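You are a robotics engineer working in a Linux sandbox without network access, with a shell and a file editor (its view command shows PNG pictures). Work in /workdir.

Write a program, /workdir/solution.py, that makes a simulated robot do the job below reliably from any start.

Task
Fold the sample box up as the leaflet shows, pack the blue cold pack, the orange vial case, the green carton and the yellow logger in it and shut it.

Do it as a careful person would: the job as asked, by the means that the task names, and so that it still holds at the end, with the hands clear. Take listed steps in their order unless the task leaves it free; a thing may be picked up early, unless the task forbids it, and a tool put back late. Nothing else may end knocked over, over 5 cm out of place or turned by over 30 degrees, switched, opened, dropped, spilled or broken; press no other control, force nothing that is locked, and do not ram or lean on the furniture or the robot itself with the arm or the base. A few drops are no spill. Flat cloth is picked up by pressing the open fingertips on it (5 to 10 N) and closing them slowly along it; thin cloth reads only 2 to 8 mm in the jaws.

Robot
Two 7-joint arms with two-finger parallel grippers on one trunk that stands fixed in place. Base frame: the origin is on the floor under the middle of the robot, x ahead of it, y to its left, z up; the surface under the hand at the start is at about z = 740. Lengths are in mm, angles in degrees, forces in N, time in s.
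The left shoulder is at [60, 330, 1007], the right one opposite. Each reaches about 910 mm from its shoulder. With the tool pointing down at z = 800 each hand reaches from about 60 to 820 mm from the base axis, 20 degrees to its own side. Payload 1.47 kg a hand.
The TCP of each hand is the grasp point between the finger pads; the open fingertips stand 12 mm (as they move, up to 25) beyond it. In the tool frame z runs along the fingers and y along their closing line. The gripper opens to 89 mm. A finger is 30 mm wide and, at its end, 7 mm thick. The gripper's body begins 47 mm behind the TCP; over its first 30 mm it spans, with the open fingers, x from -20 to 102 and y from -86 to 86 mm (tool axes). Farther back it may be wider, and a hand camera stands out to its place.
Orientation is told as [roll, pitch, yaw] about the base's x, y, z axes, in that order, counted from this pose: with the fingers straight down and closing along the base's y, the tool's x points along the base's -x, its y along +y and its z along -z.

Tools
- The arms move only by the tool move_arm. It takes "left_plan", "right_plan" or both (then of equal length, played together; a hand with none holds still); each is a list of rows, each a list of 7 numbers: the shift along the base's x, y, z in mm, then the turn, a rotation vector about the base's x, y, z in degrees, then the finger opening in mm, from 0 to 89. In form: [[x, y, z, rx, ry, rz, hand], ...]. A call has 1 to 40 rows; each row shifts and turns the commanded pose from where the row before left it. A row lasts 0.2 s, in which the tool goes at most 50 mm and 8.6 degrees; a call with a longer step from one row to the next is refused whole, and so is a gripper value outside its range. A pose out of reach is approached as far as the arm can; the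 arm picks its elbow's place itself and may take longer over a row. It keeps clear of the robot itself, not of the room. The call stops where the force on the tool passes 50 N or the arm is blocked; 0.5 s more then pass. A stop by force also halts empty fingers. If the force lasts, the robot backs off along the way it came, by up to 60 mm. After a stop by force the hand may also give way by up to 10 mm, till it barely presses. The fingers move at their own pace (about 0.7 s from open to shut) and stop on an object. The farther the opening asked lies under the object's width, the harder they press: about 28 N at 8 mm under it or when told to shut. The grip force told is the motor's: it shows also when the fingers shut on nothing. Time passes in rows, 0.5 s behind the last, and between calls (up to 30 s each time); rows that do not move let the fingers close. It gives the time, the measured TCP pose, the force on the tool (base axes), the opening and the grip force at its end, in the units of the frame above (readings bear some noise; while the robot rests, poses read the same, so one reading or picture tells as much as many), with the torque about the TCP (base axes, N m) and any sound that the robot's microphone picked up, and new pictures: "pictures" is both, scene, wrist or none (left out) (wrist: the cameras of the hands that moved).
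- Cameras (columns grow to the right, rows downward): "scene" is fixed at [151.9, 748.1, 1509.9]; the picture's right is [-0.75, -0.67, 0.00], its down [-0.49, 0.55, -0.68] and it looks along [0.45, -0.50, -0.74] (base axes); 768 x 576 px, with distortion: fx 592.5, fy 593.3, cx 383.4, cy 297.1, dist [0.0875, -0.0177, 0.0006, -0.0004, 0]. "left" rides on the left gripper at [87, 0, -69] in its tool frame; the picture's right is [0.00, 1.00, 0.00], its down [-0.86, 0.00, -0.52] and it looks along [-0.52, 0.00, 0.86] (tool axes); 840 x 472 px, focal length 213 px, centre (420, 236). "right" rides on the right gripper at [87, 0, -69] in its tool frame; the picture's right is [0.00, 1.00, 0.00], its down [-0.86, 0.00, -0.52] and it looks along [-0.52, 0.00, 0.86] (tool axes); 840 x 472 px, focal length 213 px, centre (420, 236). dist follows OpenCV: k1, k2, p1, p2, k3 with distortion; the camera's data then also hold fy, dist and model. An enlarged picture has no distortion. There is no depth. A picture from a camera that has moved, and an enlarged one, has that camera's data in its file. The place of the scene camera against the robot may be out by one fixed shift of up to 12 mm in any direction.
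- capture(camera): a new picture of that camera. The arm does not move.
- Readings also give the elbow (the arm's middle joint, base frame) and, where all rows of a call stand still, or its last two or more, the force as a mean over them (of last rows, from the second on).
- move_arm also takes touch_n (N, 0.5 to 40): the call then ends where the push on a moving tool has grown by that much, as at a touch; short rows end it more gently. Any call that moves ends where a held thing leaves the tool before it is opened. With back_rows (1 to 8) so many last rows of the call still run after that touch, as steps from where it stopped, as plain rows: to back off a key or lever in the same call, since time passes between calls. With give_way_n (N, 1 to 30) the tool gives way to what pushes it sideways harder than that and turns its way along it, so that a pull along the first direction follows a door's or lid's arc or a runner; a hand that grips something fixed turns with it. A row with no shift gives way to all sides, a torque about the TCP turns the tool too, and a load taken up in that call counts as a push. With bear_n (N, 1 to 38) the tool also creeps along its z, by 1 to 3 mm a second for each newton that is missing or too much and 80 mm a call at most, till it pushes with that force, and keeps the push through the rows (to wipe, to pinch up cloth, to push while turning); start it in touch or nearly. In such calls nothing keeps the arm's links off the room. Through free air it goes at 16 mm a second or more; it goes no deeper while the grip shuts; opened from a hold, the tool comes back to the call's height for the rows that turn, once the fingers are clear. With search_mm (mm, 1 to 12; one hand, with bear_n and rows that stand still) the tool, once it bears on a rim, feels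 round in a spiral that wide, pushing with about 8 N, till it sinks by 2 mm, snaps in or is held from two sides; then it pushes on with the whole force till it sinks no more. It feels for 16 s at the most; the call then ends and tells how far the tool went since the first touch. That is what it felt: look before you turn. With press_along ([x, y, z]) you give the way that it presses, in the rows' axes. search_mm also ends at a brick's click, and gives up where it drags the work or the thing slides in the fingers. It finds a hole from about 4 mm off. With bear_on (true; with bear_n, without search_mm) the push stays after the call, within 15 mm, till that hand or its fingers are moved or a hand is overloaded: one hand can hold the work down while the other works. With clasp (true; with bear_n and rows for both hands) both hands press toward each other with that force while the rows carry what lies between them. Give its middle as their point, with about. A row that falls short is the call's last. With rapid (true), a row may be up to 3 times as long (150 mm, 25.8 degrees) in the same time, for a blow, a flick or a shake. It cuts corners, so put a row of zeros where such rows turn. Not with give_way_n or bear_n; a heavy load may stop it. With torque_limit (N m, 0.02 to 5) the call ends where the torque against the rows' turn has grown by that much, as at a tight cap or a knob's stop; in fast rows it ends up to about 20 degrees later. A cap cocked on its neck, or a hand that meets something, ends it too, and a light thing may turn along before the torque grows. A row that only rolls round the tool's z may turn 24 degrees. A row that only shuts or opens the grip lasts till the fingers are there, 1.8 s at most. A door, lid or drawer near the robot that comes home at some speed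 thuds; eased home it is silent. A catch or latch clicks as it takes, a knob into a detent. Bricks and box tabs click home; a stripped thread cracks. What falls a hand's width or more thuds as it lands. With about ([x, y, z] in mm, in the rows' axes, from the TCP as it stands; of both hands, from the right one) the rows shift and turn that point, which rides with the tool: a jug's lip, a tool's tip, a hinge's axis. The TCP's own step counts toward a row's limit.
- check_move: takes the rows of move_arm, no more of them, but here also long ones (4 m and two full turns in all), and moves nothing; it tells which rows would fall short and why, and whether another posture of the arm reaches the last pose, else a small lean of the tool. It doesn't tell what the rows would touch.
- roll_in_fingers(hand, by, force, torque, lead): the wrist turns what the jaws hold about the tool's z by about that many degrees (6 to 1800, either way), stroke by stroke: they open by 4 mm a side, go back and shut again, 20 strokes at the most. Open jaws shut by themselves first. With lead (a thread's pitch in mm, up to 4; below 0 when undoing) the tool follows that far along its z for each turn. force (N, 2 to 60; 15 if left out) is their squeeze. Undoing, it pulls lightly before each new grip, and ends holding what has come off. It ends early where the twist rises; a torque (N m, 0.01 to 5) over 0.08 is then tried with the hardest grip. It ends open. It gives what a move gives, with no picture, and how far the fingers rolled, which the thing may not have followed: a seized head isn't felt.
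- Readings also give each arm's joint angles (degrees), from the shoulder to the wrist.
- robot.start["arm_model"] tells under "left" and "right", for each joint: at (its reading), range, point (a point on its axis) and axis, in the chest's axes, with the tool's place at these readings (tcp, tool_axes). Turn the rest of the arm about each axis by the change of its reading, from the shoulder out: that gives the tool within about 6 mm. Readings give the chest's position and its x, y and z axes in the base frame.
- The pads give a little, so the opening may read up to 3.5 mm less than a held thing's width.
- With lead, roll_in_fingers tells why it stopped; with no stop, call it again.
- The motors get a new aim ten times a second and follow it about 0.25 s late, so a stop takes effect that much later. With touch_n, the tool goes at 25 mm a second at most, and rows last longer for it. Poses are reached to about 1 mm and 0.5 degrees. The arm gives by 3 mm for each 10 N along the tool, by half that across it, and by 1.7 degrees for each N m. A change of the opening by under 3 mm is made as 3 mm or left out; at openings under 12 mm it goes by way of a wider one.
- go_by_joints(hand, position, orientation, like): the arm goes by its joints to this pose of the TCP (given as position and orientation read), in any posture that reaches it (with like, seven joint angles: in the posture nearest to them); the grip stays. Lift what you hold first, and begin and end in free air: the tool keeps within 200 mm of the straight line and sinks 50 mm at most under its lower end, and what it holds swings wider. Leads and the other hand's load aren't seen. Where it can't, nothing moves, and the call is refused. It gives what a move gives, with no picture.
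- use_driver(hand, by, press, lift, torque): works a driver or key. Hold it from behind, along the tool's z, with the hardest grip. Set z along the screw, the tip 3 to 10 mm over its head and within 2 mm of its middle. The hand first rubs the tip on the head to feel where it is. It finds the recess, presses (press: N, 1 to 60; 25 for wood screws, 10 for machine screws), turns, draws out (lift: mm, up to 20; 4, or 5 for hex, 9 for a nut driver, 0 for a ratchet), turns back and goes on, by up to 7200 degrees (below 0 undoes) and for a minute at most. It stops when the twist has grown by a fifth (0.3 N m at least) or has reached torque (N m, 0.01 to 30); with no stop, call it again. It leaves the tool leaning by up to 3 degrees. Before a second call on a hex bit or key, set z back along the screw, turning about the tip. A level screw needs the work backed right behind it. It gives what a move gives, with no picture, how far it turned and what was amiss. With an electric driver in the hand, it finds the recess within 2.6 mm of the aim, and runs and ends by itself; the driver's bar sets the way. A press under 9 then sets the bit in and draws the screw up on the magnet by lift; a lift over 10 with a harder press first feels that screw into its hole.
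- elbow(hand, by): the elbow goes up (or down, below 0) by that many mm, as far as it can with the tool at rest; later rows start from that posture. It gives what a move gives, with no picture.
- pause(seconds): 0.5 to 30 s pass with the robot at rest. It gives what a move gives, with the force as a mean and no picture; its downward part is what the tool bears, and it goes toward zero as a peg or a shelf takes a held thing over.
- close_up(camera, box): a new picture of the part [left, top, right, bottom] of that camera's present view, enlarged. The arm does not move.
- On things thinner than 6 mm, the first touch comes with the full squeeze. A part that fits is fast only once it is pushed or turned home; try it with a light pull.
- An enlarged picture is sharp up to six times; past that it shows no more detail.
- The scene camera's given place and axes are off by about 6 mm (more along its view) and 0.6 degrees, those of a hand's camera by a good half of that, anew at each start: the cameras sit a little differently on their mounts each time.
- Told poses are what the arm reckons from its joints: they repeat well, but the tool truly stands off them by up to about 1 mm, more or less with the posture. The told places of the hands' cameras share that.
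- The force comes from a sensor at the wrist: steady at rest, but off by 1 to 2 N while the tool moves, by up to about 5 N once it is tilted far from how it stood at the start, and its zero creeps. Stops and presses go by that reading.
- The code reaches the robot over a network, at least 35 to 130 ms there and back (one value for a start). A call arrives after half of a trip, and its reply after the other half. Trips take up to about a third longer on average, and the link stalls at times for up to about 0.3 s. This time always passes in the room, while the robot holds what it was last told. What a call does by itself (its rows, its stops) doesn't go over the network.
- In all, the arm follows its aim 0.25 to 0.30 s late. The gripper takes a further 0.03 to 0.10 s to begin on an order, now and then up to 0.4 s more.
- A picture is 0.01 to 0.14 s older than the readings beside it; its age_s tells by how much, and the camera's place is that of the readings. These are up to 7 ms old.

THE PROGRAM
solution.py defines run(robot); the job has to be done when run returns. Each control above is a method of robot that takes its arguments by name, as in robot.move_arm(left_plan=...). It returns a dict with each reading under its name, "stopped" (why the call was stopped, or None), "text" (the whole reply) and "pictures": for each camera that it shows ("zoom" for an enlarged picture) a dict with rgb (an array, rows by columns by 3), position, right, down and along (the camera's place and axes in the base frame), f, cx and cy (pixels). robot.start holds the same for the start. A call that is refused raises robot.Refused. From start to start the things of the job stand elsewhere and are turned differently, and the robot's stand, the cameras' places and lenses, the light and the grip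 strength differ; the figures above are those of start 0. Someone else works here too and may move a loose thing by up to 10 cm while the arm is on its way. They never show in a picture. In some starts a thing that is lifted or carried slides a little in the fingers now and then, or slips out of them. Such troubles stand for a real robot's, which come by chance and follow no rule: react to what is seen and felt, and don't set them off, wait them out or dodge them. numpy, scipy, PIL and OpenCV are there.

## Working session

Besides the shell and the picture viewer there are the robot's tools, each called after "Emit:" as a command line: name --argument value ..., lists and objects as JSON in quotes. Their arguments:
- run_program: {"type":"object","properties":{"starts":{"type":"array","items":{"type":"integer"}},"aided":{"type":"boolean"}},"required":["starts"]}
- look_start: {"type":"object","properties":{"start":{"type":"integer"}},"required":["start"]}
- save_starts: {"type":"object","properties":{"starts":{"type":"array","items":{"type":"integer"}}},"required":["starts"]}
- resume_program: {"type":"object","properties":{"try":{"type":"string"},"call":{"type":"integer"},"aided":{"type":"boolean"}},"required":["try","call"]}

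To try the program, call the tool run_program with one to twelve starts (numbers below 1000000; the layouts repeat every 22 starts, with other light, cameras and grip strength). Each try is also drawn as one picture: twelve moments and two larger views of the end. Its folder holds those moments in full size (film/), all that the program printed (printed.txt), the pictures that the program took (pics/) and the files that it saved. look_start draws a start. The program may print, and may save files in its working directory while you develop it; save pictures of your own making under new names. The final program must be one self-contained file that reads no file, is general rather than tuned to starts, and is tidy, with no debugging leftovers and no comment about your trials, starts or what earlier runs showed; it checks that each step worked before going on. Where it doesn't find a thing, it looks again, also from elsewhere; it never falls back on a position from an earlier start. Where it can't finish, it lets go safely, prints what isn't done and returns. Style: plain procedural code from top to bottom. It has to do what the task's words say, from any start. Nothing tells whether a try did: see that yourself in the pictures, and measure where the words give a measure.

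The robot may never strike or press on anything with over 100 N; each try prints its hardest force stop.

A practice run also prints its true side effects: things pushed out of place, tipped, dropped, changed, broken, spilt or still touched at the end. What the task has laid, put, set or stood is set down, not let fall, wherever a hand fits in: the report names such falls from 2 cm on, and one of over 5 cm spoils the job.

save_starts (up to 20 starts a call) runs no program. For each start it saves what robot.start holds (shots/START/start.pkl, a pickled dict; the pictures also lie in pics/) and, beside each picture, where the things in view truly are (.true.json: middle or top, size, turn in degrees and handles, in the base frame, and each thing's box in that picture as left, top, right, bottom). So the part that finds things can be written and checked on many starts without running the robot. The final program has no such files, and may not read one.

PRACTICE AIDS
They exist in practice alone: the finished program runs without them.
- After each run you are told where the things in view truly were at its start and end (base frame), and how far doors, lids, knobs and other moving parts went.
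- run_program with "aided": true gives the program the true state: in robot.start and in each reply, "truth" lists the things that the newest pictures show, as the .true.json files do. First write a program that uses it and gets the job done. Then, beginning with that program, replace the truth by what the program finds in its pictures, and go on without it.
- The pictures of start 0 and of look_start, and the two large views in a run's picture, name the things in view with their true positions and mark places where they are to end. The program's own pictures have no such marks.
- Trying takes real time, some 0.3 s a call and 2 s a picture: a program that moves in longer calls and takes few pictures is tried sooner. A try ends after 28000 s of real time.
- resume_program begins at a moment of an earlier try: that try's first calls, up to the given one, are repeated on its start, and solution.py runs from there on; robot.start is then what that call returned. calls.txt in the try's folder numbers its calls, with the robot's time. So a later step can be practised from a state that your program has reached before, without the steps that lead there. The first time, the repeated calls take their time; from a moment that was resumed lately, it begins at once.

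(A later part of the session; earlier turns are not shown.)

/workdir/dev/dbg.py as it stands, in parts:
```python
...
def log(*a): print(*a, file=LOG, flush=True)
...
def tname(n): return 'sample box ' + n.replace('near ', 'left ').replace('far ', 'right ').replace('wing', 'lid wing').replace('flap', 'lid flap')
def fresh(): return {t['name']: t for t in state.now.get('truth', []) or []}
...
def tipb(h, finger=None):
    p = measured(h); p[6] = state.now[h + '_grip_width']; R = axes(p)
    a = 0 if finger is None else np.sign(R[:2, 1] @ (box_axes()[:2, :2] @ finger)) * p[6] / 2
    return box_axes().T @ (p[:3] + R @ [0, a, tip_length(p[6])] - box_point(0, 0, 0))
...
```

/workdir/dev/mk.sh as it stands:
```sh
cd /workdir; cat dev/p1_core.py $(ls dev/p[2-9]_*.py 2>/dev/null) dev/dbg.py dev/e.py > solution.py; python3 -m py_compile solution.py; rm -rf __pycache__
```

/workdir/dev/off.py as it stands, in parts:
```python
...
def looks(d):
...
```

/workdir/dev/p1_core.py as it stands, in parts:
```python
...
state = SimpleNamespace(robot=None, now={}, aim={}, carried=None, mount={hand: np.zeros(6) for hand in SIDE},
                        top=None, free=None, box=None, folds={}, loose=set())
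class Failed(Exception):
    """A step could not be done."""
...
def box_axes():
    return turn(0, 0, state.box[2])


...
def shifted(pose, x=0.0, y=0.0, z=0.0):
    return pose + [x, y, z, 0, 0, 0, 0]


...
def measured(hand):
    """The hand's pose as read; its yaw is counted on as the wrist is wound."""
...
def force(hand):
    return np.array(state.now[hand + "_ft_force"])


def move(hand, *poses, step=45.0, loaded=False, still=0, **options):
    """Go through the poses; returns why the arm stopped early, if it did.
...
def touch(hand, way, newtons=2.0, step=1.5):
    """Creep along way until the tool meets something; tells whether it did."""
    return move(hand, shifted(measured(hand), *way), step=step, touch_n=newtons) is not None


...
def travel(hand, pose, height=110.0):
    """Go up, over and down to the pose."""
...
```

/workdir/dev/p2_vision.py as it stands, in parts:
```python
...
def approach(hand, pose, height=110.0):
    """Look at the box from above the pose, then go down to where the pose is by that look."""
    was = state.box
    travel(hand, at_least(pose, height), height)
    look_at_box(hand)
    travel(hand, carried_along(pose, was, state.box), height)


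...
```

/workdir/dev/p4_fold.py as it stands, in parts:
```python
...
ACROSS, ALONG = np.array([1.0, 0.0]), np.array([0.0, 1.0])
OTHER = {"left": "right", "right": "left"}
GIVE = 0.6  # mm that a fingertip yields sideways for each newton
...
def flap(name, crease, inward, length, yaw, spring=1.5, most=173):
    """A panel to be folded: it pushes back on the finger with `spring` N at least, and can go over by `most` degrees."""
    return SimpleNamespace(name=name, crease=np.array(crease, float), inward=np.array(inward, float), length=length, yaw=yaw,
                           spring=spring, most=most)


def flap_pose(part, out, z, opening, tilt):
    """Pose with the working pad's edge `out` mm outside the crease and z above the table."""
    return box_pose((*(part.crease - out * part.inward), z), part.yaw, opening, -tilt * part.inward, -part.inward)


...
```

```bash
cd /workdir && cat dev/p5_lid.py dev/p6_run.py dev/dbg.py dev/e.py dev/res.py dev/logs.sh dev/chk.py dev/off.py dev/x.py; ls; ls tries 2>/dev/null | tail -15
```

```text
# ---------------------------------------------------------------- the lid

def lid_point(total, radius, off=0.0):
    """(v, z) of a point on the lid, or `off` mm outside it, when the back wall and then the lid have turned by `total`."""
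    hinge = np.array([81.5, 1.5]) + 53 * unit(min(total, 90))
    return hinge + radius * unit(total) + off * unit(total - 90)


def hold_side_wall():
    approach("right", box_pose((-101.5, -30, 40), -270, 35, -42 * ALONG), height=130)
    grip("right", 0)


def let_go_side_wall():
    grip("right", 30)
    glide("right", shifted(measured("right"), *(box_axes() @ [0, -70, 70])))


def raise_back_wall():
    """Lift the lid by its far wing, which creases the back wall."""
    def pose(total, opening):
        return box_pose((94, *lid_point(total, 100, -24)), 270, opening, (30 - total) * ALONG - 8 * ACROSS)

    hold_side_wall()
    approach("left", pose(0, 35), height=130)
    grip("left", 0)
    glide("left", *[pose(total, 0) for total in np.linspace(0, 85, 18)], still=2)
    wait(5)
    glide("left", *[pose(total, 0) for total in np.linspace(80, 40, 9)], loaded=True)
    grip("left", 35)
    glide("left", shifted(measured("left"), *(-70 * axes(measured("left"))[:, 2])))
    rise("left", 260)
    let_go_side_wall()
    park("left")
    state.folds["back wall"] = 32.0
    state.loose.add("back wall")
    travel("right", box_pose((0, 0, 150), -180, 89))
    look_at_box("right", "back wall")


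def lid_pose(total):
    """The left hand pushing the lid; toward the end it turns so that its other finger backs the back wall."""
    if total < 145:
        v, z = lid_point(total, np.interp(total, [128, 145], [120, 80]), np.interp(total, [0, 50, 120, 145], [25, 15, 4, 1.5]))
        return box_pose((0, v, max(z, 22)), np.interp(total, [70, 120], [270, 180]), np.interp(total, [100, 125], [20, 89]),
                        40 * ALONG, ACROSS - ALONG)
    behind = np.array([84.0, 42.0])
    points = np.array([lid_point(total, radius, 1.5) for radius in np.arange(60, 100, 0.2)]) - behind
    front = points[np.argmin(abs(np.linalg.norm(points, axis=1) - 89))]
    return box_pose((0, *behind), 180, 89, wrap(180 - heading(front)) * ALONG, ALONG)


def tuck_pose(v, z, lean):
    return box_pose((0, v, z), -270, 50, -lean * ALONG)


def swing_lid_shut():
    """The left hand swings the lid over, and the right one bends its flap in behind the front wall."""
    hold_side_wall()
    travel("left", shifted(lid_pose(15), y=70), height=240)
    glide("left", *map(lid_pose, np.arange(15, 129, 4)), still=2)
    let_go_side_wall()
    state.folds.update({"back wall": 90.0, "lid": 38.0})
    state.loose.add("lid")
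    see_box("right")
    glide("left", *map(lid_pose, np.linspace(131, 160, 11)), still=2)
    state.folds["lid"] = 70.0
    see_box("right")
    travel("right", tuck_pose(-122, 72, 0), height=95)
    glide("right", tuck_pose(-105, 67, 0), tuck_pose(-93, 61, 5), tuck_pose(-80, 60, 14), step=6, still=2)
    glide("left", *map(lid_pose, (162, 164, 166, 167)), still=2)
    glide("right", tuck_pose(-110, 70, 14), tuck_pose(-150, 100, 30))
    glide("left", *map(lid_pose, np.linspace(170, 181.5, 6)), still=2)
    wait(20)
    down = measured("left")
    glide("left", shifted(down, y=4, z=10), shifted(down, y=4, z=100), step=15)
    park("left")


def shut_lid():
    """Shut the lid, and see after a while that it has stayed down."""
    for _ in range(3):
        swing_lid_shut()
        wait(10)
        state.folds.update({"back wall": 90.0, "lid": 90.0})
        travel("right", box_pose((40, -130, 110), -180, 89))
        if see_box("right", ["lid"]) or see_box("right", ["back wall", "lid"]):
            if state.folds["back wall"] + state.folds["lid"] > 174:
                park("right")
                return
    raise Failed("the lid keeps springing open")


# ---------------------------------------------------------------- the job

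def pack_things():
    """Pack the things, then see that the later ones have not shifted the earlier."""
    for item in THINGS + THINGS[:-1]:
        pack(item)


def let_go():
    """Set down what is still held and take both hands clear."""
    if state.carried is not None:
        touch("right", (0, 0, TABLE - measured("right")[2]), 4, step=5)
    for hand in SIDE:
        grip(hand, min(89, state.now[hand + "_grip_width"] + 20))
        move(hand, at_least(measured(hand), 200))


STEPS = [("find the box and the things", survey), ("make room", clear_the_way),
         ("bring the box within reach", bring_to_work_place), ("raise the sides", raise_sides), ("fold the ears in", fold_ears),
         ("fold the front wall over", close_front), ("fold the lid's wings and flap", fold_wings_and_flap),
         ("raise the back wall", raise_back_wall), ("pack the things", pack_things), ("shut the lid", shut_lid)]


def run(robot):
    state.robot = robot
    note(robot.start)
    for hand in SIDE:
        state.aim[hand] = measured(hand)
    for number, (_, step) in enumerate(STEPS):
        try:
            step()
        except (Failed, robot.Refused) as trouble:
            let_go()
            print("Stopped: %s. Not done: %s." % (trouble, "; ".join(name for name, _ in STEPS[number:])))
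            return
    print("The box is folded, packed and shut.")


# ================================================================ DEV ONLY
import json, pickle, time, traceback, sys
np.set_printoptions(precision=1, suppress=True, linewidth=200)
LOG = open('log.txt', 'w')
def log(*a): print(*a, file=LOG, flush=True)
TR = {}
NC = [0]
SAVED = open('looks.pkl', 'wb')
STATES = open('states.pkl', 'wb')
_note = note
def note(reply):
    NC[0] += 1
    for t in reply.get('truth', []) or []: TR[t['name']] = t
    for l in reply.get('text', '').split('\n'):
        if any(w in l.lower() for w in ('click', 'thud', 'sound', 'crack')): log('    SOUND', NC[0] - 1, l[:100])
    st = reply.get('stopped')
    if st and 'changed' not in st: log('    STOP', NC[0] - 1, st[:140])
    extra = [l for l in reply.get('text', '').split('\n') if not re.match(r'(left|right|chest)[_ ](pos|ori|ft_|tor|grip|fing|joint|elbow|axes|mean|still)|t: |taken|stop|heard|$', l)]
    if extra and NC[0] > 1 and 'stopped' in reply and not st: log('    TEXT', NC[0] - 1, ' | '.join(extra)[:200])
    return _note(reply)
_move = move
def move(hand, *poses, **k):
    far = max([stretch(hand, p) for p in poses], default=0)
    if far > 716: log(f'    FAR {NC[0]} {hand} {far:.0f}', [x.name for x in traceback.extract_stack()[-4:-1]])
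    r = _move(hand, *poses, **k)
    f = sys._getframe(1)
    if f.f_code.co_name == 'pry' and k.get('still') == 3:
        L = f.f_locals; part = L['part']; t = tipb(hand, -part.inward); F = L['free'] - force(hand)
        log(f"    pry{L['attempt']} {short(part.name)} #{NC[0]-1} out{(part.crease - t[:2]) @ part.inward:.1f} z{t[2]:.1f} push{F @ L['inward']:.1f} up{F[2]:.1f}", [f"{x['now']:.0f}" for n, x in fresh().items() if n == tname(part.name)])
    if VERBOSE and (k.get('bear_on') or f.f_code.co_name == 'pry' and k.get('still') == 3):
        h = hand if k.get('bear_on') else OTHER[hand]
        log(f"      {f.f_code.co_name} holder tip{tipb(h)} F{box_axes().T @ force(h)} g{state.now[h + '_grip_width']:.0f}")
    return r
VERBOSE = False
def short(n): return n.replace('sample box ', '').replace('left ', 'N').replace('right ', 'F').replace('near ', 'N').replace('far ', 'F').replace('back ', 'b').replace('front ', 'f').replace('lid ', '').replace(' wall', '').replace('side', 'S').replace('wing', 'W').replace('ear', 'E').replace('wall', '')
def tname(n): return 'sample box ' + n.replace('near ', 'left ').replace('far ', 'right ').replace('wing', 'lid wing').replace('flap', 'lid flap')
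def fresh(): return {t['name']: t for t in state.now.get('truth', []) or []}
def tbox():
    b = TR['sample box']; yaw = b['yaw']
    ax = [t['axis'] for n, t in fresh().items() if n.endswith(('back wall', 'front wall', 'left side', 'right side'))]
    if ax: yaw += np.mean([wrap(heading(a) - yaw, 90) for a in ax]) * 0.7
    return np.array([*b['centre'][:2], yaw])
def tipb(h, finger=None):
    p = measured(h); p[6] = state.now[h + '_grip_width']; R = axes(p)
    a = 0 if finger is None else np.sign(R[:2, 1] @ (box_axes()[:2, :2] @ finger)) * p[6] / 2
    return box_axes().T @ (p[:3] + R @ [0, a, tip_length(p[6])] - box_point(0, 0, 0))
def angles(): return ' '.join(f"{short(n)}{t['now']:.0f}" for n, t in sorted(TR.items()) if 'now' in t and abs(t['now']) > 0.6)
def show(tag, h=None, finger=None, J=False):
    s = ''
    if h: s = f"{h[0]} tip{tipb(h, finger)} F{box_axes().T @ force(h)} g{state.now[h+'_grip_width']:.0f}" + (str(np.array(state.now[h + '_joint angles']).round().astype(int)) if J else '')
    log(f"#{NC[0]-1} t{state.now['t']:.0f}", tag, s, angles())
def snap(cam): return take_view(cam)
_take_view = take_view
def take_view(hand):
    v = _take_view(hand)
    pickle.dump(dict(call=NC[0] - 1, hand=hand, truth=fresh(), box=state.box, folds=dict(state.folds), loose=set(state.loose), mount=dict(state.mount), top=state.top, aim={h: a.copy() for h, a in state.aim.items()}, things=[(t.at, t.packed) for t in THINGS]), SAVED); SAVED.flush()
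    return v
_box_agrees = box_agrees; LASTBAD = [0]
def box_agrees(view, box, folds, gaps):
    ok = _box_agrees(view, box, folds, gaps)
    if state.box is not None and not (not ok and LASTBAD[0] == NC[0]):
        if not ok: LASTBAD[0] = NC[0]
        e = ''
        if 'sample box' in fresh():
            d = box - tbox(); d[2] = wrap(d[2]); e = f"err{d}"
        e += ' ' + ' '.join(f"{short(n)}{folds[n]:.0f}" + (f"/{fresh()[tname(n)]['now']:.0f}" if tname(n) in fresh() else '') for n in sorted(state.loose))
        log(f"  look#{NC[0]-1} {view.hand[0]} {'ok' if ok else 'BAD'} n{np.sum(abs(gaps) < 1.5)}/{len(gaps)} a{np.round(misfit(view, box, folds)).astype(int)} {e}")
    return ok
_sight = sight
def sight(view, item, floor=0.0):
    at = _sight(view, item, floor)
    if state.folds.get('front wall') or at is None or view.eye[2] < TABLE + 215:
        t = fresh().get(item.name)
        log(f"  sight#{NC[0]-1} {item.name[0]} floor{floor:.0f}", at, '' if t is None or at is None else f"err{np.r_[at[:2] - t['centre'][:2], wrap(at[2] - t['yaw'] - 90 * (item.name[0] == 'y'), 180)]} z{t['foot_top_z'][0] - 740:.0f} tilt{t['tilt']}")
    return at
SC = []
def zoom(P=(0, 0, 20), r=130):
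    if not SC: SC.append(state.robot.start['pictures'].get('scene') or note(state.robot.capture(camera='scene'))['pictures']['scene'])
    c = SC[0]; d = box_point(*P) - np.array(c['position']); z = d @ c['along']
    x = c['cx'] + c['f'] * (d @ c['right']) / z; y = c['cy'] + c['f'] * (d @ c['down']) / z; w = r * c['f'] / z
    note(state.robot.close_up(camera='scene', box=[int(max(0, x - w * 4 / 3)), int(max(0, y - w)), int(min(768, x + w * 4 / 3)), int(min(576, y + w))]))
def traced(name, hand=None):
    f = globals()[name]
    def g(*a, **k):
        r = f(*a, **k)
        h = hand or next((x for x in a if isinstance(x, str) and x in SIDE), None)
        show(name + ' ' + ' '.join(short(x.name) for x in a if hasattr(x, 'name')), h)
        return r
    globals()[name] = g
for _n in ('pry', 'push_up', 'hold'): traced(_n)
for _n in ('roll_inner_wall',): traced(_n, 'right')
_holds = holds
def holds(item):
    w, f = state.now['right_grip_width'], state.now['right_finger_force']; t = tipb('right')
    ok = _holds(item)
    if not ok: log(f"  LOST {item.name[0]} #{NC[0]-1} in {sys._getframe(1).f_code.co_name} w{w:.1f} f{f:.1f} tip{t}")
    return ok
_slide = slide_in_fingers
def slide_in_fingers(item, height):
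    r = _slide(item, height); t = fresh().get(item.name)
    log(f"  slid {item.name[0]} {r:.1f}", t and f"true{t['centre'][0] - measured('right')[0]:.1f} z{t['foot_top_z'][0] - 740:.0f} tilt{t['tilt']}")
    return r
_well = lies_well
def lies_well(item):
    ok = _well(item)
    log(f"  {'well' if ok else 'ASKEW'} {item.name[0]} off{in_box(item.at) - item.place} yaw{wrap(item.at[2] - state.box[2], 180):.1f}")
    return ok
def stepped(i, name, f):
    def g():
        keep = {k: v for k, v in vars(state).items() if k not in ('robot', 'now', 'carried')}
        pickle.dump(dict(step=i, call=NC[0] - 1, state=keep, things=[(t.at, t.packed) for t in THINGS], TR=TR), STATES); STATES.flush()
        t0 = time.time()
        try: f()
        except Exception as e:
            log('FAILED', ' < '.join(f"{x.name}:{x.lineno}" for x in traceback.extract_tb(e.__traceback__)[::-1] if x.name != 'g'), e); raise
        log(f"#{NC[0]-1} t{state.now['t']:.0f} == {i} box{state.box}", angles() if i in (3, 6, 7, 9) else '')
    return g
STEPS[:] = [(n, stepped(i, n, f)) for i, (n, f) in enumerate(STEPS)]
_run = run
def run(robot):
    if robot.start['t'] < 1: return _run(robot)
    import os
    here = pickle.loads(bytes.fromhex(RESUME))
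    vars(state).update(here['state']); TR.update(here['TR']); NC[0] = here['call']
    for t, (at, packed) in zip(THINGS, here['things']): t.at, t.packed = at, packed
    del STEPS[:here['step']]
    _run(robot)
# python3 dev/res.py RUN STEP [LOOKCALL]: build a solution.py that resumes at that step (or, at a look, runs experiment() of dev/x.py, then the steps after STEP)
import sys,glob,pickle,subprocess,zlib
d=sorted(glob.glob(f'/workdir/runs/{sys.argv[1]}*'))[-1]; f=open(d+'/states.pkl','rb')
while True:
    h=pickle.load(f)
    if h['step']==int(sys.argv[2]): break
extra=''
if len(sys.argv)>3:
    f=open(d+'/looks.pkl','rb')
    while True:
        l=pickle.load(f)
        if l['call']==int(sys.argv[3]): break
    h['state'].update({k:l[k] for k in('box','folds','loose','mount','aim') if k in l}); h['things']=l.get('things',h['things']); h['call']=l['call']; h['TR'].update(l['truth'])
    extra=open('/workdir/dev/x.py').read()+f"\nSTEPS[{h['step']}] = ('experiment', stepped({h['step']}, 'experiment', experiment))\n"
subprocess.run(['sh','/workdir/dev/mk.sh'])
s=open('/workdir/solution.py').read().replace("bytes.fromhex(RESUME)","__import__('zlib').decompress(bytes.fromhex(%r))"%zlib.compress(pickle.dumps(h)).hex())
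open('/workdir/solution.py','w').write(s+extra); print(d.split('/')[-1],'call',h['call'])
# sh dev/logs.sh RUN [pattern to keep]: condensed logs of all starts of a run
for d in /workdir/runs/$1*; do echo "--- $(basename $d)"; grep -v "held thing left\|FAR" $d/log.txt | grep -E "${2:-.}" | sed -e 's/  */ /g' -e 's/(the readings.*//' -e 's/; the commanded.*//' | cut -c1-170; grep -v '^truly' $d/printed.txt | tail -n 3 | cut -c1-200; done
# python3 dev/chk.py RUN: redo all box looks offline, print the worst misfits
exec(open('/workdir/dev/off.py').read())
import sys
for d in sorted(glob.glob(f'/workdir/runs/{sys.argv[1]}*')):
    L=looks(d); calls={int(x) for x in re.findall(r'look#(\d+)',open(d+'/log.txt').read())}; out=[]
    for c,l in L.items():
        if c not in calls or l['box'] is None: continue
        v=load(l); box,folds,g=fine_fit([v],*rough_fit(v,[state.box],sorted(state.loose) if '-s' in sys.argv else ()))
        m=misfit(v,box,folds)
        if max(m)>120: out.append(f"{c}:{m[0]:.0f}/{m[1]:.0f}")
    print(d[-10:],len(calls),' '.join(out))
# offline harness: loads core+vision with a fake robot
import json,glob,time,cv2,numpy as np
np.set_printoptions(precision=1,suppress=True,linewidth=200)
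exec(open('/workdir/dev/p1_core.py').read()+open('/workdir/dev/p2_vision.py').read())
class Fake:
    def capture(self,camera):
        c=json.load(open(self.f.replace('.png','.json'))); c['rgb']=cv2.imread(self.f)[...,::-1]; return dict(pictures={camera:c})
state.robot=Fake()
def view_of(f):
    state.robot.f=f; v=take_view('left' if f.endswith('left.png') else 'right'); v.file=f; return v
def truth_of(s):
    T={}
    for f in glob.glob(f'/workdir/shots/{s}/pics/*.true.json'):
        for t in json.load(open(f))['things']: T[t['name']]=t
    return T
def draw(v,box,folds,z=1):
    im=cv2.resize(cv2.imread(v.file),None,fx=z,fy=z,interpolation=cv2.INTER_CUBIC); fr=panel_frames(box,folds)
    for n,(pts,edge,nor) in outline_matches(v,box,folds,3).items():
        for e in edge: cv2.circle(im,tuple(((e+.5)*z-.5).round().astype(int).tolist()),1,(255,0,0),-1)
    for n,p in PANELS.items():
        for a,b in zip(p.outline,np.roll(p.outline,1,0)):
            P=project(v,np.linspace(a,b,int(np.linalg.norm(b-a)/3)+2)@fr[n][0].T+fr[n][1])
            for q in ((P+.5)*z-.5).round():
                if 0<=q[0]<im.shape[1] and 0<=q[1]<im.shape[0]: im[int(q[1]),int(q[0])]=(0,0,255)
    return im
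import pickle
def looks(d):
    out=[]; f=open(d+'/looks.pkl','rb')
    while True:
        try: out.append(pickle.load(f))
        except EOFError: break
    files={h:sorted(glob.glob(f'{d}/pics/*_{h}.png'))[1:] for h in SIDE}
    for h in SIDE:
        mine=[l for l in out if l['hand']==h]
        for l,x in zip(mine,files[h][-len(mine):] if mine else []): l['file']=x
    return {l['call']:l for l in out}
def load(l):
    state.box,state.folds,state.loose,state.mount,state.top=l['box'],dict(l['folds']),l['loose'],dict(l['mount']),l['top']
    return view_of(l['file'])
def rundir(n): return sorted(glob.glob(f'/workdir/runs/{n}*' if n!='last' else '/workdir/runs/*'))[-1]
VERBOSE = True
def experiment():
    look_at_box("right")
    fold_wings_and_flap()
    raise Failed('end')
dev
pics
runs
shots
solution.py
start0
tmp
```

```bash
cd /workdir && ls runs | tail -8 && sh dev/logs.sh 053 "pry[0-9]" | awk '{printf "%s\n",$0}' | cut -c1-70 | head -190
```

```text
052_start7
052_start9
053_start25
053_start26
053_start28
053_start30
053_start32
053_start34
--- 053_start25
 pry0 NS #26 out51.0 z0.6 push7.7 up-5.7 ['-0']
 pry0 NS #27 out49.1 z0.5 push11.3 up-9.3 ['-0']
 pry0 NS #28 out47.9 z0.5 push13.2 up-10.2 ['-0']
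 pry0 NS #29 out46.5 z0.7 push12.8 up-7.9 ['-0']
 pry0 NS #30 out26.6 z31.8 push-0.1 up0.6 ['4']
 pry1 NS #36 out51.1 z0.9 push7.4 up-4.1 ['4']
 pry1 NS #37 out50.2 z0.8 push14.4 up-7.4 ['4']
 pry1 NS #38 out36.6 z31.1 push11.4 up-3.5 ['41']
 pry0 FS #65 out51.6 z2.2 push9.8 up0.4 ['2']
 pry0 FS #66 out50.4 z3.1 push12.4 up0.2 ['3']
 pry0 FS #67 out49.6 z4.0 push14.2 up0.6 ['3']
 pry0 FS #68 out36.0 z36.3 push8.9 up-1.8 ['41']
 pry0 f #116 out109.8 z0.3 push6.4 up-3.3 ['-0']
 pry0 f #117 out109.2 z0.6 push12.4 up-4.9 ['-0']
 pry0 f #118 out108.9 z0.5 push13.2 up-4.6 ['-0']
 pry0 f #119 out108.2 z0.5 push13.0 up-4.5 ['-0']
 pry0 f #120 out69.0 z72.5 push0.3 up-0.2 ['0']
 pry1 f #126 out109.6 z0.3 push4.6 up-2.9 ['0']
 pry1 f #127 out109.3 z0.2 push13.0 up-4.6 ['0']
 pry1 f #128 out109.1 z0.2 push15.0 up-5.1 ['0']
 pry1 f #129 out69.5 z71.6 push-0.1 up-0.3 ['0']
 pry2 f #135 out109.9 z0.5 push6.1 up-2.9 ['0']
 pry2 f #136 out109.4 z0.4 push13.7 up-4.8 ['-0']
 pry2 f #137 out109.0 z0.3 push15.0 up-5.5 ['-0']
 pry2 f #138 out73.4 z72.8 push4.9 up-2.1 ['25']
 pry0 NW #188 out43.7 z0.6 push9.1 up-6.8 ['0']
 pry0 NW #189 out42.1 z0.5 push13.1 up-9.0 ['0']
 pry0 NW #190 out41.9 z0.5 push13.3 up-7.3 ['0']
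 pry0 NW #191 out41.3 z0.6 push15.2 up-10.4 ['0']
 pry0 NW #192 out31.4 z24.1 push13.5 up-2.5 ['32']
 pry0 FW #204 out43.1 z2.4 push8.7 up0.3 ['2']
 pry0 FW #205 out40.4 z3.7 push10.9 up0.5 ['4']
 pry0 FW #206 out39.8 z3.9 push12.1 up0.4 ['4']
 pry0 FW #207 out38.9 z4.6 push13.4 up0.3 ['5']
 pry0 FW #208 out26.4 z31.4 push8.8 up-1.9 ['42']
 pry0 flap #220 out42.4 z0.8 push8.0 up2.6 ['0']
 pry0 flap #221 out42.4 z1.4 push12.6 up2.8 ['1']
 pry0 flap #222 out42.4 z1.3 push14.3 up2.1 ['1']
 pry0 flap #223 out31.8 z29.3 push12.7 up-2.4 ['39']
The box is folded, packed and shut.
--- 053_start26
 pry0 NS #37 out51.1 z0.3 push6.7 up-4.6 ['-0']
 pry0 NS #38 out48.4 z0.3 push10.7 up-6.0 ['-0']
 pry0 NS #39 out47.2 z0.3 push12.8 up-6.9 ['-0']
 pry0 NS #40 out45.8 z0.1 push13.9 up-7.6 ['-0']
 pry0 NS #41 out26.3 z32.1 push0.1 up0.4 ['4']
 pry1 NS #47 out51.5 z0.4 push8.4 up-3.0 ['3']
 pry1 NS #48 out51.3 z0.4 push13.5 up-6.5 ['3']
 pry1 NS #49 out50.6 z0.2 push15.9 up-8.6 ['3']
 pry1 NS #50 out36.1 z31.5 push12.0 up-5.1 ['42']
 pry0 FS #77 out51.4 z2.3 push9.0 up2.0 ['2']
 pry0 FS #78 out50.1 z4.2 push13.2 up1.6 ['4']
 pry0 FS #79 out49.9 z4.3 push14.0 up1.7 ['4']
 pry0 FS #80 out29.9 z31.7 push0.7 up1.8 ['14']
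 pry1 FS #86 out49.3 z1.7 push3.5 up1.6 ['16']
 pry1 FS #87 out47.5 z6.6 push11.6 up-0.7 ['21']
 pry1 FS #88 out46.9 z7.9 push13.3 up-1.6 ['23']
 pry1 FS #89 out46.0 z8.5 push14.6 up-1.9 ['24']
 pry1 FS #90 out26.2 z32.6 push4.5 up2.3 ['58']
 pry0 f #132 out110.1 z0.7 push6.3 up-3.4 ['-0']
 pry0 f #133 out109.3 z0.5 push12.7 up-4.7 ['-0']
 pry0 f #134 out108.8 z0.5 push13.3 up-4.7 ['-0']
 pry0 f #135 out108.2 z0.6 push14.3 up-4.8 ['-0']
 pry0 f #136 out69.3 z72.8 push-0.3 up0.0 ['0']
 pry1 f #142 out110.6 z0.5 push6.9 up-2.4 ['-0']
 pry1 f #143 out110.0 z0.5 push13.7 up-4.2 ['-0']
 pry1 f #144 out109.8 z0.4 push14.7 up-4.9 ['-0']
 pry1 f #145 out70.9 z72.5 push-0.0 up0.5 ['0']
 pry2 f #151 out110.5 z0.7 push7.2 up-3.5 ['0']
 pry2 f #152 out110.2 z0.7 push13.7 up-5.2 ['0']
 pry2 f #153 out109.4 z0.6 push14.7 up-5.9 ['0']
 pry2 f #154 out109.1 z0.6 push15.6 up-6.0 ['-0']
 pry2 f #155 out69.6 z72.1 push0.3 up-0.1 ['0']
 pry3 f #161 out110.1 z0.8 push6.9 up-3.5 ['0']
 pry3 f #162 out109.9 z0.5 push13.5 up-5.6 ['-0']
 pry3 f #163 out109.3 z0.5 push16.2 up-6.1 ['-0']
 pry3 f #164 out73.4 z72.0 push4.3 up-1.6 ['24']
 pry0 NW #212 out43.6 z0.4 push8.0 up-5.5 ['0']
 pry0 NW #213 out41.9 z0.2 push13.6 up-7.7 ['0']
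 pry0 NW #214 out31.5 z24.7 push11.0 up-2.4 ['32']
 pry0 FW #226 out43.3 z2.9 push9.1 up0.2 ['4']
 pry0 FW #227 out41.0 z3.5 push12.3 up0.7 ['4']
 pry0 FW #228 out40.6 z4.3 push13.4 up1.0 ['5']
 pry0 FW #229 out40.0 z5.1 push14.5 up0.5 ['6']
 pry0 FW #230 out27.9 z31.0 push9.0 up-2.6 ['41']
 pry0 flap #242 out41.3 z0.3 push7.9 up0.4 ['0']
 pry0 flap #243 out41.1 z0.6 push12.9 up0.5 ['0']
 pry0 flap #244 out41.1 z0.3 push14.7 up-0.3 ['0']
 pry0 flap #245 out30.8 z28.3 push13.3 up-5.6 ['39']
The box is folded, packed and shut.
--- 053_start28
 pry0 NS #55 out50.2 z-0.5 push5.6 up-1.8 ['-0']
 pry0 NS #56 out46.3 z-0.7 push9.2 up-4.0 ['-0']
 pry0 NS #57 out44.2 z-0.8 push12.9 up-6.3 ['-0']
 pry0 NS #58 out43.5 z-0.8 push13.7 up-6.8 ['-0']
 pry0 NS #59 out31.0 z31.0 push12.0 up-3.2 ['36']
 pry0 FS #86 out52.5 z2.4 push10.7 up1.8 ['2']
 pry0 FS #87 out51.0 z4.0 push13.3 up1.9 ['4']
 pry0 FS #88 out51.0 z3.9 push13.3 up1.4 ['4']
 pry0 FS #89 out50.1 z4.7 push14.4 up1.7 ['5']
 pry0 FS #90 out35.6 z36.4 push9.0 up-0.5 ['43']
 pry0 f #132 out110.2 z0.1 push6.1 up-2.9 ['-0']
 pry0 f #133 out109.7 z0.2 push12.3 up-4.1 ['-0']
 pry0 f #134 out109.2 z0.0 push13.5 up-4.4 ['-0']
 pry0 f #135 out108.9 z0.0 push14.2 up-4.6 ['-0']
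 pry0 f #136 out69.6 z72.7 push-0.2 up0.3 ['0']
 pry1 f #142 out110.0 z0.1 push7.6 up-1.5 ['0']
 pry1 f #143 out109.9 z-0.0 push12.7 up-2.1 ['0']
 pry1 f #144 out109.7 z0.0 push14.2 up-2.8 ['0']
 pry1 f #145 out74.2 z73.9 push5.5 up-1.2 ['28']
 pry0 NW #198 out43.1 z-1.0 push6.8 up-1.7 ['-1']
 pry0 NW #199 out40.7 z-1.1 push11.8 up-3.6 ['-1']
 pry0 NW #200 out39.6 z-1.0 push13.0 up-4.5 ['-1']
 pry0 NW #201 out39.4 z-1.0 push14.5 up-5.2 ['-1']
 pry0 NW #202 out30.0 z24.4 push14.3 up-3.2 ['34']
 pry0 FW #214 out43.5 z2.4 push8.4 up0.1 ['2']
 pry0 FW #215 out41.4 z3.7 push11.7 up0.4 ['4']
 pry0 FW #216 out40.4 z4.0 push13.4 up0.2 ['5']
 pry0 FW #217 out40.4 z4.0 push13.4 up0.2 ['5']
 pry0 FW #218 out27.8 z31.2 push8.4 up-2.6 ['44']
 pry0 flap #230 out42.0 z0.4 push6.9 up1.6 ['0']
 pry0 flap #231 out42.1 z0.6 push11.8 up1.4 ['0']
 pry0 flap #232 out41.9 z1.1 push14.6 up1.3 ['1']
 pry0 flap #233 out31.7 z28.5 push12.8 up-3.9 ['39']
The box is folded, packed and shut.
--- 053_start30
 pry0 NS #26 out51.3 z0.6 push6.7 up-4.6 ['-0']
 pry0 NS #27 out48.5 z0.4 push11.3 up-7.9 ['-0']
 pry0 NS #28 out48.0 z0.4 push13.3 up-9.2 ['-0']
 pry0 NS #29 out47.6 z0.3 push14.0 up-9.9 ['-0']
 pry0 NS #30 out33.3 z30.9 push11.6 up-3.4 ['35']
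 pry0 FS #57 out51.3 z2.2 push9.7 up2.2 ['2']
 pry0 FS #58 out49.8 z3.3 push12.2 up1.9 ['3']
 pry0 FS #59 out49.5 z3.4 push14.3 up2.2 ['4']
 pry0 FS #60 out34.9 z36.2 push9.0 up-0.4 ['43']
Stopped: the box does not look as it should by now. Not done: fold the
--- 053_start32
 pry0 NS #37 out47.0 z2.2 push2.3 up-4.9 ['-0']
 pry0 NS #38 out40.7 z2.2 push3.7 up-5.2 ['-0']
 pry0 NS #39 out33.9 z2.4 push3.7 up-6.1 ['-0']
 pry0 NS #40 out27.0 z2.1 push4.4 up-5.8 ['-0']
 pry0 NS #41 out14.2 z31.8 push0.5 up0.5 ['-0']
 pry1 NS #47 out50.9 z-0.3 push3.9 up-0.6 ['-0']
 pry1 NS #48 out47.2 z-0.3 push9.6 up-2.7 ['-0']
 pry1 NS #49 out44.5 z-0.2 push12.2 up-4.3 ['-0']
 pry1 NS #50 out43.0 z-0.4 push13.1 up-4.4 ['-0']
 pry1 NS #51 out30.4 z30.3 push12.1 up-3.2 ['35']
 pry0 FS #78 out48.0 z2.3 push2.8 up-1.1 ['-0']
 pry0 FS #79 out41.2 z2.2 push3.4 up-2.2 ['-0']
 pry0 FS #80 out34.3 z2.1 push2.8 up-1.2 ['-0']
 pry0 FS #81 out27.6 z2.1 push3.2 up-2.6 ['-0']
 pry0 FS #82 out13.1 z30.8 push0.9 up1.5 ['-0']
 pry1 FS #88 out48.4 z2.0 push2.1 up-3.2 ['-0']
 pry1 FS #89 out40.5 z2.1 push1.6 up-3.0 ['-0']
 pry2 FS #94 out52.7 z2.1 push10.4 up1.7 ['3']
 pry2 FS #95 out51.1 z3.6 push13.3 up1.2 ['4']
 pry2 FS #96 out50.7 z4.1 push14.6 up1.5 ['5']
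 pry2 FS #97 out50.0 z5.2 push15.3 up1.2 ['6']
 pry2 FS #98 out35.6 z36.3 push9.0 up-0.9 ['43']
 pry0 f #140 out110.6 z0.2 push7.2 up-3.2 ['0']
 pry0 f #141 out110.2 z0.3 push12.1 up-3.7 ['-0']
 pry0 f #142 out109.6 z0.1 push13.7 up-4.3 ['-0']
 pry0 f #143 out70.4 z72.3 push0.1 up0.4 ['0']
 pry1 f #149 out110.8 z0.2 push6.9 up-2.2 ['-0']
 pry1 f #150 out110.3 z0.3 push11.9 up-4.4 ['-0']
 pry1 f #151 out109.7 z0.3 push14.0 up-4.7 ['-0']
 pry1 f #152 out109.5 z0.2 push14.8 up-4.9 ['-0']
 pry1 f #153 out69.0 z72.7 push-0.1 up0.1 ['0']
 pry2 f #159 out110.6 z0.2 push7.4 up-3.9 ['0']
 pry2 f #160 out110.2 z0.2 push13.2 up-6.1 ['-0']
 pry2 f #161 out109.7 z0.3 push14.7 up-5.2 ['-0']
 pry2 f #162 out109.4 z0.2 push16.1 up-5.6 ['-0']
 pry2 f #163 out73.1 z72.4 push4.3 up-1.2 ['24']
 pry0 NW #211 out43.2 z-0.1 push7.8 up-2.4 ['0']
 pry0 NW #212 out42.0 z-0.1 push12.8 up-5.4 ['0']
 pry0 NW #213 out41.2 z-0.2 push14.3 up-6.1 ['0']
 pry0 NW #214 out31.2 z24.1 push12.3 up-0.9 ['32']
 pry0 FW #226 out40.4 z2.1 push2.3 up-2.4 ['0']
 pry0 FW #227 out33.0 z2.2 push2.0 up-2.1 ['0']
 pry0 FW #228 out24.7 z2.4 push1.9 up-2.2 ['0']
 pry1 FW #233 out44.4 z3.7 push9.8 up1.0 ['5']
 pry1 FW #234 out42.5 z4.3 push12.5 up0.8 ['5']
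 pry1 FW #235 out41.5 z5.6 push13.4 up1.1 ['7']
 pry1 FW #236 out40.6 z5.5 push13.1 up0.2 ['7']
 pry1 FW #237 out28.1 z31.2 push8.1 up-2.3 ['43']
 pry0 flap #249 out41.6 z0.3 push6.3 up0.2 ['0']
 pry0 flap #250 out41.8 z1.1 push11.6 up0.6 ['1']
 pry0 flap #251 out41.7 z0.9 push14.9 up0.2 ['1']
 pry0 flap #252 out30.7 z28.7 push11.7 up-4.9 ['40']
```

```bash
cd /workdir
python3 - <<'EOF'
s=open('dev/res.py').read()
s=s.replace("if len(sys.argv)>3:\n    f=open(d+'/looks.pkl'","if len(sys.argv)>3 and sys.argv[3]!='x':\n    f=open(d+'/looks.pkl'")
s=s.replace("\n    extra=open(","\nif len(sys.argv)>3:\n    extra=open(")
open('dev/res.py','w').write(s)
EOF
cat > dev/x.py <<'EOF'
def trial(hand, part, squeeze, tilt, zlow, angs, split=False):
    length = part.length
    travel(hand, flap_pose(part, length + 6, 6, 89, tilt), height=0)
    inward, held_at = box_axes() @ [*part.inward, 0], measured(OTHER[hand])[:2]
    touch(hand, (0, 0, -10), 3)
    z0 = tipb(hand, -part.inward)[2]
    low = max(measured(hand)[2], flap_pose(part, 0, zlow, 89, tilt)[2])
    way = [flap_pose(part, out, 0, 89, tilt) for out in (length + 6, length, length - 5)]
    for pose, z in zip(way, (low, low, low - 1)):
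        pose[2] = z
    free = force(hand)
    move(hand, *way, step=3, still=3)
    for _ in range(4):
        push = (free - force(hand)) @ inward
        if not 2 < push < squeeze - 0.7:
            break
        move(hand, shifted(state.aim[hand], *(GIVE * (squeeze - push) * inward)), loaded=True, step=3, still=3)
    def rd():
        t = tipb(hand, -part.inward); F = free - force(hand); fr = fresh()
        a = [f"{fr[n]['now']:.1f}" for n in (tname(part.name), 'sample box wall top', 'sample box inner wall') if n in fr]
        return f"[o{(part.crease - t[:2]) @ part.inward:.1f} z{t[2]:.1f} p{F @ inward:.1f} u{F[2]:.1f} {'/'.join(a)}]"
    out = [rd()]
    radius = length - GIVE * squeeze
    start = state.aim[hand]
    arc = [shifted(start, *(radius * (1 - cos) * inward + [0, 0, (radius + 3) * sin])) for cos, sin in map(unit, angs)]
    for piece in ([[p] for p in arc] if split else [arc]):
        move(hand, *piece, loaded=True, still=2); out.append(rd())
    move(hand, shifted(state.aim[hand], *(-20 * inward)), loaded=True, step=12)
    state.box = state.box + [*(measured(OTHER[hand])[:2] - held_at), 0]
    log(f"S{squeeze} T{tilt} Z{zlow} touch{z0:.1f}", *out)
def experiment():
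    part = flap("front wall", (0, -81.5), ALONG, 111, -180, spring=0, most=92)
    approach("right", flap_pose(part, 117, 6, 89, 3), height=105)
    log([n for n in fresh()])
    A = [1.4, 3.9, 7.2, 11]
    trial("right", part, 14, 3, 0.7, [1.4, 2.6, 3.9, 5.5, 7.2, 11], True)
    for sq, tilt, z in ((14, 3, .7), (10, 3, .7), (17, 3, .7), (14, 0, .3), (14, -4, .3), (14, 7, .7), (10, 0, .3), (17, 0, .3), (14, 3, .7)):
        trial("right", part, sq, tilt, z, A)
    raise Failed('end')
EOF
python3 dev/res.py 053_start26 5 x
```

```text
053_start26 call 127
```

Emit:
resume_program --try "053_start26" --call 127 --aided true

```text
start 26: the program ran to its end; ended at 408 s after 78 calls; force stops 0; side effects: none; picture: runs/054_start26/film.png
truly, at the start (base frame, mm): sample box middle [542.0, 142.0, 741.0], turned -6.0 degrees; blue cold pack middle [798.0, -49.0, 750.0], turned 144.0 degrees; sample box inside top [542.0, 144.0, 743.0], turned -6.0 degrees; orange vial case middle [607.0, -125.0, 751.0], turned -82.0 degrees; green carton middle [440.0, -171.0, 751.0], turned 140.0 degrees; yellow logger middle [495.0, -304.0, 749.0], turned -1.0 degrees; sample box back wall middle [552.0, 250.0, 741.0], turned to -0.0 degrees (shut 90.0, open 0.0); sample box left back ear middle [425.0, 261.0, 741.0], turned to 0.0 degrees (shut 90.0, open 0.0); sample box left side middle [414.0, 154.0, 741.0], turned to 0.0 degrees (shut 90.0, open 0.0); sample box lid middle [562.0, 352.0, 741.0], turned to 0.0 degrees (shut 90.0, open 0.0); sample box left lid wing middle [445.0, 367.0, 741.0], turned to 0.0 degrees (shut 90.0, open 0.0); sample box front wall middle [531.0, 34.0, 741.0], turned to -0.0 degrees (shut 90.0, open 0.0); sample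 box left front ear middle [404.0, 47.0, 741.0], turned to -0.0 degrees (shut 90.0, open 0.0); sample box right back ear middle [679.0, 237.0, 741.0], turned to 0.0 degrees (shut 90.0, open 0.0); sample box right side middle [669.0, 130.0, 741.0], turned to 0.0 degrees (shut 90.0, open 0.0); sample box inner wall middle [525.0, -25.0, 741.0], turned to -0.0 degrees (shut 90.0, open 0.0)
truly, at the end (base frame, mm): sample box middle [544.0, 234.0, 742.0], turned 2.0 degrees; blue cold pack middle [696.0, -92.0, 750.0], turned 158.0 degrees; sample box inside top [544.0, 236.0, 743.0], turned 2.0 degrees; orange vial case middle [607.0, -125.0, 751.0], turned -82.0 degrees; green carton middle [440.0, -171.0, 751.0], turned 140.0 degrees; yellow logger middle [495.0, -304.0, 749.0], turned -1.0 degrees; sample box right back ear middle [614.0, 315.0, 770.0], turned to 91.0 degrees (shut 90.0, open 0.0); sample box left back ear middle [467.0, 308.0, 769.0], turned to 91.9 degrees (shut 90.0, open 0.0); sample box inner wall middle [551.0, 67.0, 742.0], turned to 0.6 degrees (shut 90.0, open 0.0); sample box wall top middle [549.0, 96.0, 742.0], turned to 0.4 degrees (shut 90.0, open 0.0); sample box left front ear middle [474.0, 154.0, 769.0], turned to 92.0 degrees (shut 90.0, open 0.0); sample box right front ear middle [621.0, 160.0, 770.0], turned to 92.1 degrees (shut 90.0, open 0.0); sample box front wall middle [548.0, 126.0, 742.0], turned to 0.0 degrees (shut 90.0, open 0.0); sample box back wall middle [539.0, 343.0, 742.0], turned to 0.0 degrees (shut 90.0, open 0.0); sample box right side middle [647.0, 239.0, 768.0], turned to 86.1 degrees (shut 90.0, open 0.0); sample box left side middle [441.0, 230.0, 768.0], turned to 87.8 degrees (shut 90.0, open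 0.0)
truly, parts that move: sample box back wall turns from 90 (shut) to 0 (open) degrees: -0 at the start, -0 to 0.1 on the way, 0 at the end; sample box left back ear turns from 90 (shut) to 0 (open) degrees: 0 at the start, -62.6 to 158.6 on the way, 91.9 at the end; sample box left side turns from 90 (shut) to 0 (open) degrees: 0 at the start, 0 to 156 on the way, 87.8 at the end; sample box lid turns from 90 (shut) to 0 (open) degrees: 0 at the start, 0 to 0 on the way, -0 at the end; sample box left lid wing turns from 90 (shut) to 0 (open) degrees: 0 at the start, 0 to 0 on the way, 0 at the end; sample box front wall turns from 90 (shut) to 0 (open) degrees: -0 at the start, -0.1 to 5.5 on the way, 0 at the end; sample box left front ear turns from 90 (shut) to 0 (open) degrees: -0 at the start, -62.6 to 159.7 on the way, 92 at the end; sample box right back ear turns from 90 (shut) to 0 (open) degrees: 0 at the start, -23.7 to 158.4 on the way, 91 at the end
Stopped: end. Not done: experiment; fold the lid's wings and flap; raise the back wall; pack the things; shut the lid.
```

```bash
cd /workdir && grep -E "^S|\[" runs/054_start26/log.txt | cut -c1-330
```

```text
  look#129 r ok n177/214 a[0 0] err[ 0.1 -0.5  0.1] FS86/86 NS90/88
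['sample box', 'blue cold pack', 'sample box inside', 'orange vial case', 'green carton', 'yellow logger', 'sample box inner wall', 'sample box wall top', 'sample box front wall', 'sample box back wall', 'sample box left back ear', 'sample box right back ear', 'sample box left front ear', 'sample box right front ear', 'sample bo
S14 T3 Z0.7 touch0.9 [o108.6 z0.4 p13.7 u-6.7 -0.0/-0.0/0.0] [o108.5 z0.5 p12.2 u-2.7 0.0/-0.0/0.0] [o108.3 z1.1 p11.5 u-0.2 0.3/0.1/0.0] [o107.8 z3.4 p10.5 u-0.4 0.9/0.8/0.7] [o107.5 z6.4 p10.1 u0.0 1.4/1.8/1.6] [o107.1 z10.4 p10.0 u-0.5 2.2/3.1/2.9] [o105.5 z17.3 p10.6 u-1.3 3.0/6.0/5.7]
S14 T3 Z0.7 touch0.6 [o110.0 z0.6 p13.7 u-4.5 0.1/0.4/0.5] [o107.5 z18.5 p11.1 u-0.7 3.9/6.2/5.9]
S10 T3 Z0.7 touch0.8 [o110.1 z0.5 p9.9 u-4.3 -0.0/0.2/0.4] [o107.9 z19.2 p8.0 u0.0 5.5/4.8/4.3]
S17 T3 Z0.7 touch0.8 [o108.8 z0.4 p16.3 u-6.7 -0.0/0.6/0.7] [o106.3 z17.6 p14.4 u-1.4 1.9/8.0/7.8]
S14 T0 Z0.3 touch3.2 [o106.0 z3.3 p1.1 u-2.7 0.0/0.0/-0.0] [o104.4 z22.5 p-0.7 u0.9 0.0/0.0/-0.0]
S14 T-4 Z0.3 touch7.6 [o107.6 z7.0 p0.8 u1.4 -0.0/0.1/-0.0] [o105.6 z26.7 p-0.2 u2.9 -0.0/0.1/-0.0]
S14 T7 Z0.7 touch0.9 [o109.3 z1.0 p13.3 u-5.1 -0.0/-0.0/0.0] [o106.5 z18.5 p12.0 u-1.4 2.3/7.0/6.8]
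S10 T0 Z0.3 touch3.2 [o106.0 z3.5 p1.4 u-2.0 0.0/0.0/-0.0] [o104.2 z22.9 p-0.2 u1.3 0.0/0.0/-0.0]
S17 T0 Z0.3 touch3.3 [o105.8 z3.3 p1.8 u-2.4 -0.0/0.0/-0.0] [o104.0 z22.1 p-0.1 u1.3 -0.0/0.0/-0.0]
S14 T3 Z0.7 touch0.8 [o110.2 z0.6 p14.1 u-5.7 -0.0/0.0/-0.0] [o107.4 z18.1 p12.0 u-1.5 2.1/7.2/7.0]
```

```bash
cd /workdir && python3 - <<'EOF'
s=open('dev/x.py').read()
s=s[:s.index("    log([n for n in fresh()])")]+'''    A = [3.9, 7.2, 11, 15.6, 20.4, 25.8, 31.5, 37.6, 44]
    trial("right", part, 14, 3, 0.7, A, True)
    raise Failed('end')
'''
open('dev/x.py','w').write(s)
EOF
python3 dev/res.py 053_start26 5 x
```

```text
053_start26 call 127
```

Emit:
resume_program --try "053_start26" --call 127 --aided true

```text
start 26: the program ran to its end; ended at 319 s after 24 calls; force stops 0; side effects: none; picture: runs/055_start26/film.png
truly, at the start (base frame, mm): sample box middle [542.0, 142.0, 741.0], turned -6.0 degrees; blue cold pack middle [798.0, -49.0, 750.0], turned 144.0 degrees; sample box inside top [542.0, 144.0, 743.0], turned -6.0 degrees; orange vial case middle [607.0, -125.0, 751.0], turned -82.0 degrees; green carton middle [440.0, -171.0, 751.0], turned 140.0 degrees; yellow logger middle [495.0, -304.0, 749.0], turned -1.0 degrees; sample box back wall middle [552.0, 250.0, 741.0], turned to -0.0 degrees (shut 90.0, open 0.0); sample box left back ear middle [425.0, 261.0, 741.0], turned to 0.0 degrees (shut 90.0, open 0.0); sample box left side middle [414.0, 154.0, 741.0], turned to 0.0 degrees (shut 90.0, open 0.0); sample box lid middle [562.0, 352.0, 741.0], turned to 0.0 degrees (shut 90.0, open 0.0); sample box left lid wing middle [445.0, 367.0, 741.0], turned to 0.0 degrees (shut 90.0, open 0.0); sample box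 front wall middle [531.0, 34.0, 741.0], turned to -0.0 degrees (shut 90.0, open 0.0); sample box left front ear middle [404.0, 47.0, 741.0], turned to -0.0 degrees (shut 90.0, open 0.0); sample box right back ear middle [679.0, 237.0, 741.0], turned to 0.0 degrees (shut 90.0, open 0.0); sample box right side middle [669.0, 130.0, 741.0], turned to 0.0 degrees (shut 90.0, open 0.0); sample box inner wall middle [525.0, -25.0, 741.0], turned to -0.0 degrees (shut 90.0, open 0.0)
truly, at the end (base frame, mm): sample box middle [543.0, 234.0, 742.0], turned 1.0 degrees; blue cold pack middle [696.0, -92.0, 750.0], turned 158.0 degrees; sample box inside top [543.0, 236.0, 743.0], turned 1.0 degrees; orange vial case middle [607.0, -125.0, 751.0], turned -82.0 degrees; green carton middle [440.0, -171.0, 751.0], turned 140.0 degrees; yellow logger middle [495.0, -304.0, 749.0], turned -1.0 degrees; sample box right back ear middle [615.0, 313.0, 770.0], turned to 91.0 degrees (shut 90.0, open 0.0); sample box left back ear middle [468.0, 310.0, 769.0], turned to 91.9 degrees (shut 90.0, open 0.0); sample box right front ear middle [618.0, 158.0, 770.0], turned to 92.1 degrees (shut 90.0, open 0.0); sample box left front ear middle [471.0, 155.0, 769.0], turned to 92.0 degrees (shut 90.0, open 0.0); sample box wall top middle [546.0, 96.0, 742.0], turned to -0.2 degrees (shut 90.0, open 0.0); sample box front wall middle [545.0, 126.0, 742.0], turned to 0.2 degrees (shut 90.0, open 0.0); sample box inner wall middle [546.0, 66.0, 742.0], turned to -0.1 degrees (shut 90.0, open 0.0); sample box back wall middle [541.0, 342.0, 742.0], turned to 0.1 degrees (shut 90.0, open 0.0); sample box right side middle [646.0, 236.0, 768.0], turned to 86.1 degrees (shut 90.0, open 0.0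); sample box left side middle [440.0, 232.0, 768.0], turned to 87.8 degrees (shut 90.0, open 0.0)
truly, parts that move: sample box back wall turns from 90 (shut) to 0 (open) degrees: -0 at the start, -0 to 0.1 on the way, 0.1 at the end; sample box left back ear turns from 90 (shut) to 0 (open) degrees: 0 at the start, 0 to 91.9 on the way, 91.9 at the end; sample box left side turns from 90 (shut) to 0 (open) degrees: 0 at the start, 0 to 87.8 on the way, 87.8 at the end; sample box lid turns from 90 (shut) to 0 (open) degrees: 0 at the start, 0 to 0 on the way, -0 at the end; sample box left lid wing turns from 90 (shut) to 0 (open) degrees: 0 at the start, 0 to 0 on the way, 0 at the end; sample box front wall turns from 90 (shut) to 0 (open) degrees: -0 at the start, -0 to 11.5 on the way, 0.2 at the end; sample box left front ear turns from 90 (shut) to 0 (open) degrees: -0 at the start, -0 to 92.1 on the way, 92 at the end; sample box right back ear turns from 90 (shut) to 0 (open) degrees: 0 at the start, 0 to 91 on the way, 91 at the end
Stopped: end. Not done: experiment; fold the lid's wings and flap; raise the back wall; pack the things; shut the lid.
```

```bash
cd /workdir && grep -E "^S" runs/055_start26/log.txt | cut -c1-500 | sed 's/\] \[/]\n [/g'
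```

```text
S14 T3 Z0.7 touch1.0 [o109.0 z0.6 p13.6 u-3.8 -0.0/-0.0/0.0]
 [o108.6 z5.5 p12.6 u0.0 0.5/2.0/1.9]
 [o107.6 z11.7 p12.0 u-0.9 1.4/4.5/4.4]
 [o105.8 z19.0 p11.3 u-1.2 2.6/7.3/7.1]
 [o102.8 z28.2 p9.9 u-1.5 5.4/9.7/9.2]
 [o99.0 z37.2 p9.0 u-2.2 7.9/12.4/11.8]
 [o94.5 z46.2 p7.9 u-2.0 11.5/14.2/13.3]
 [o83.9 z55.0 p0.1 u0.1 0.2/-0.2/-0.1]
 [o77.9 z64.8 p0.3 u0.4 0.2/-0.2/-0.1]
 [o70.0 z73.8 p-0.4 u0.0 0.2/-0.2/-0.1]
```

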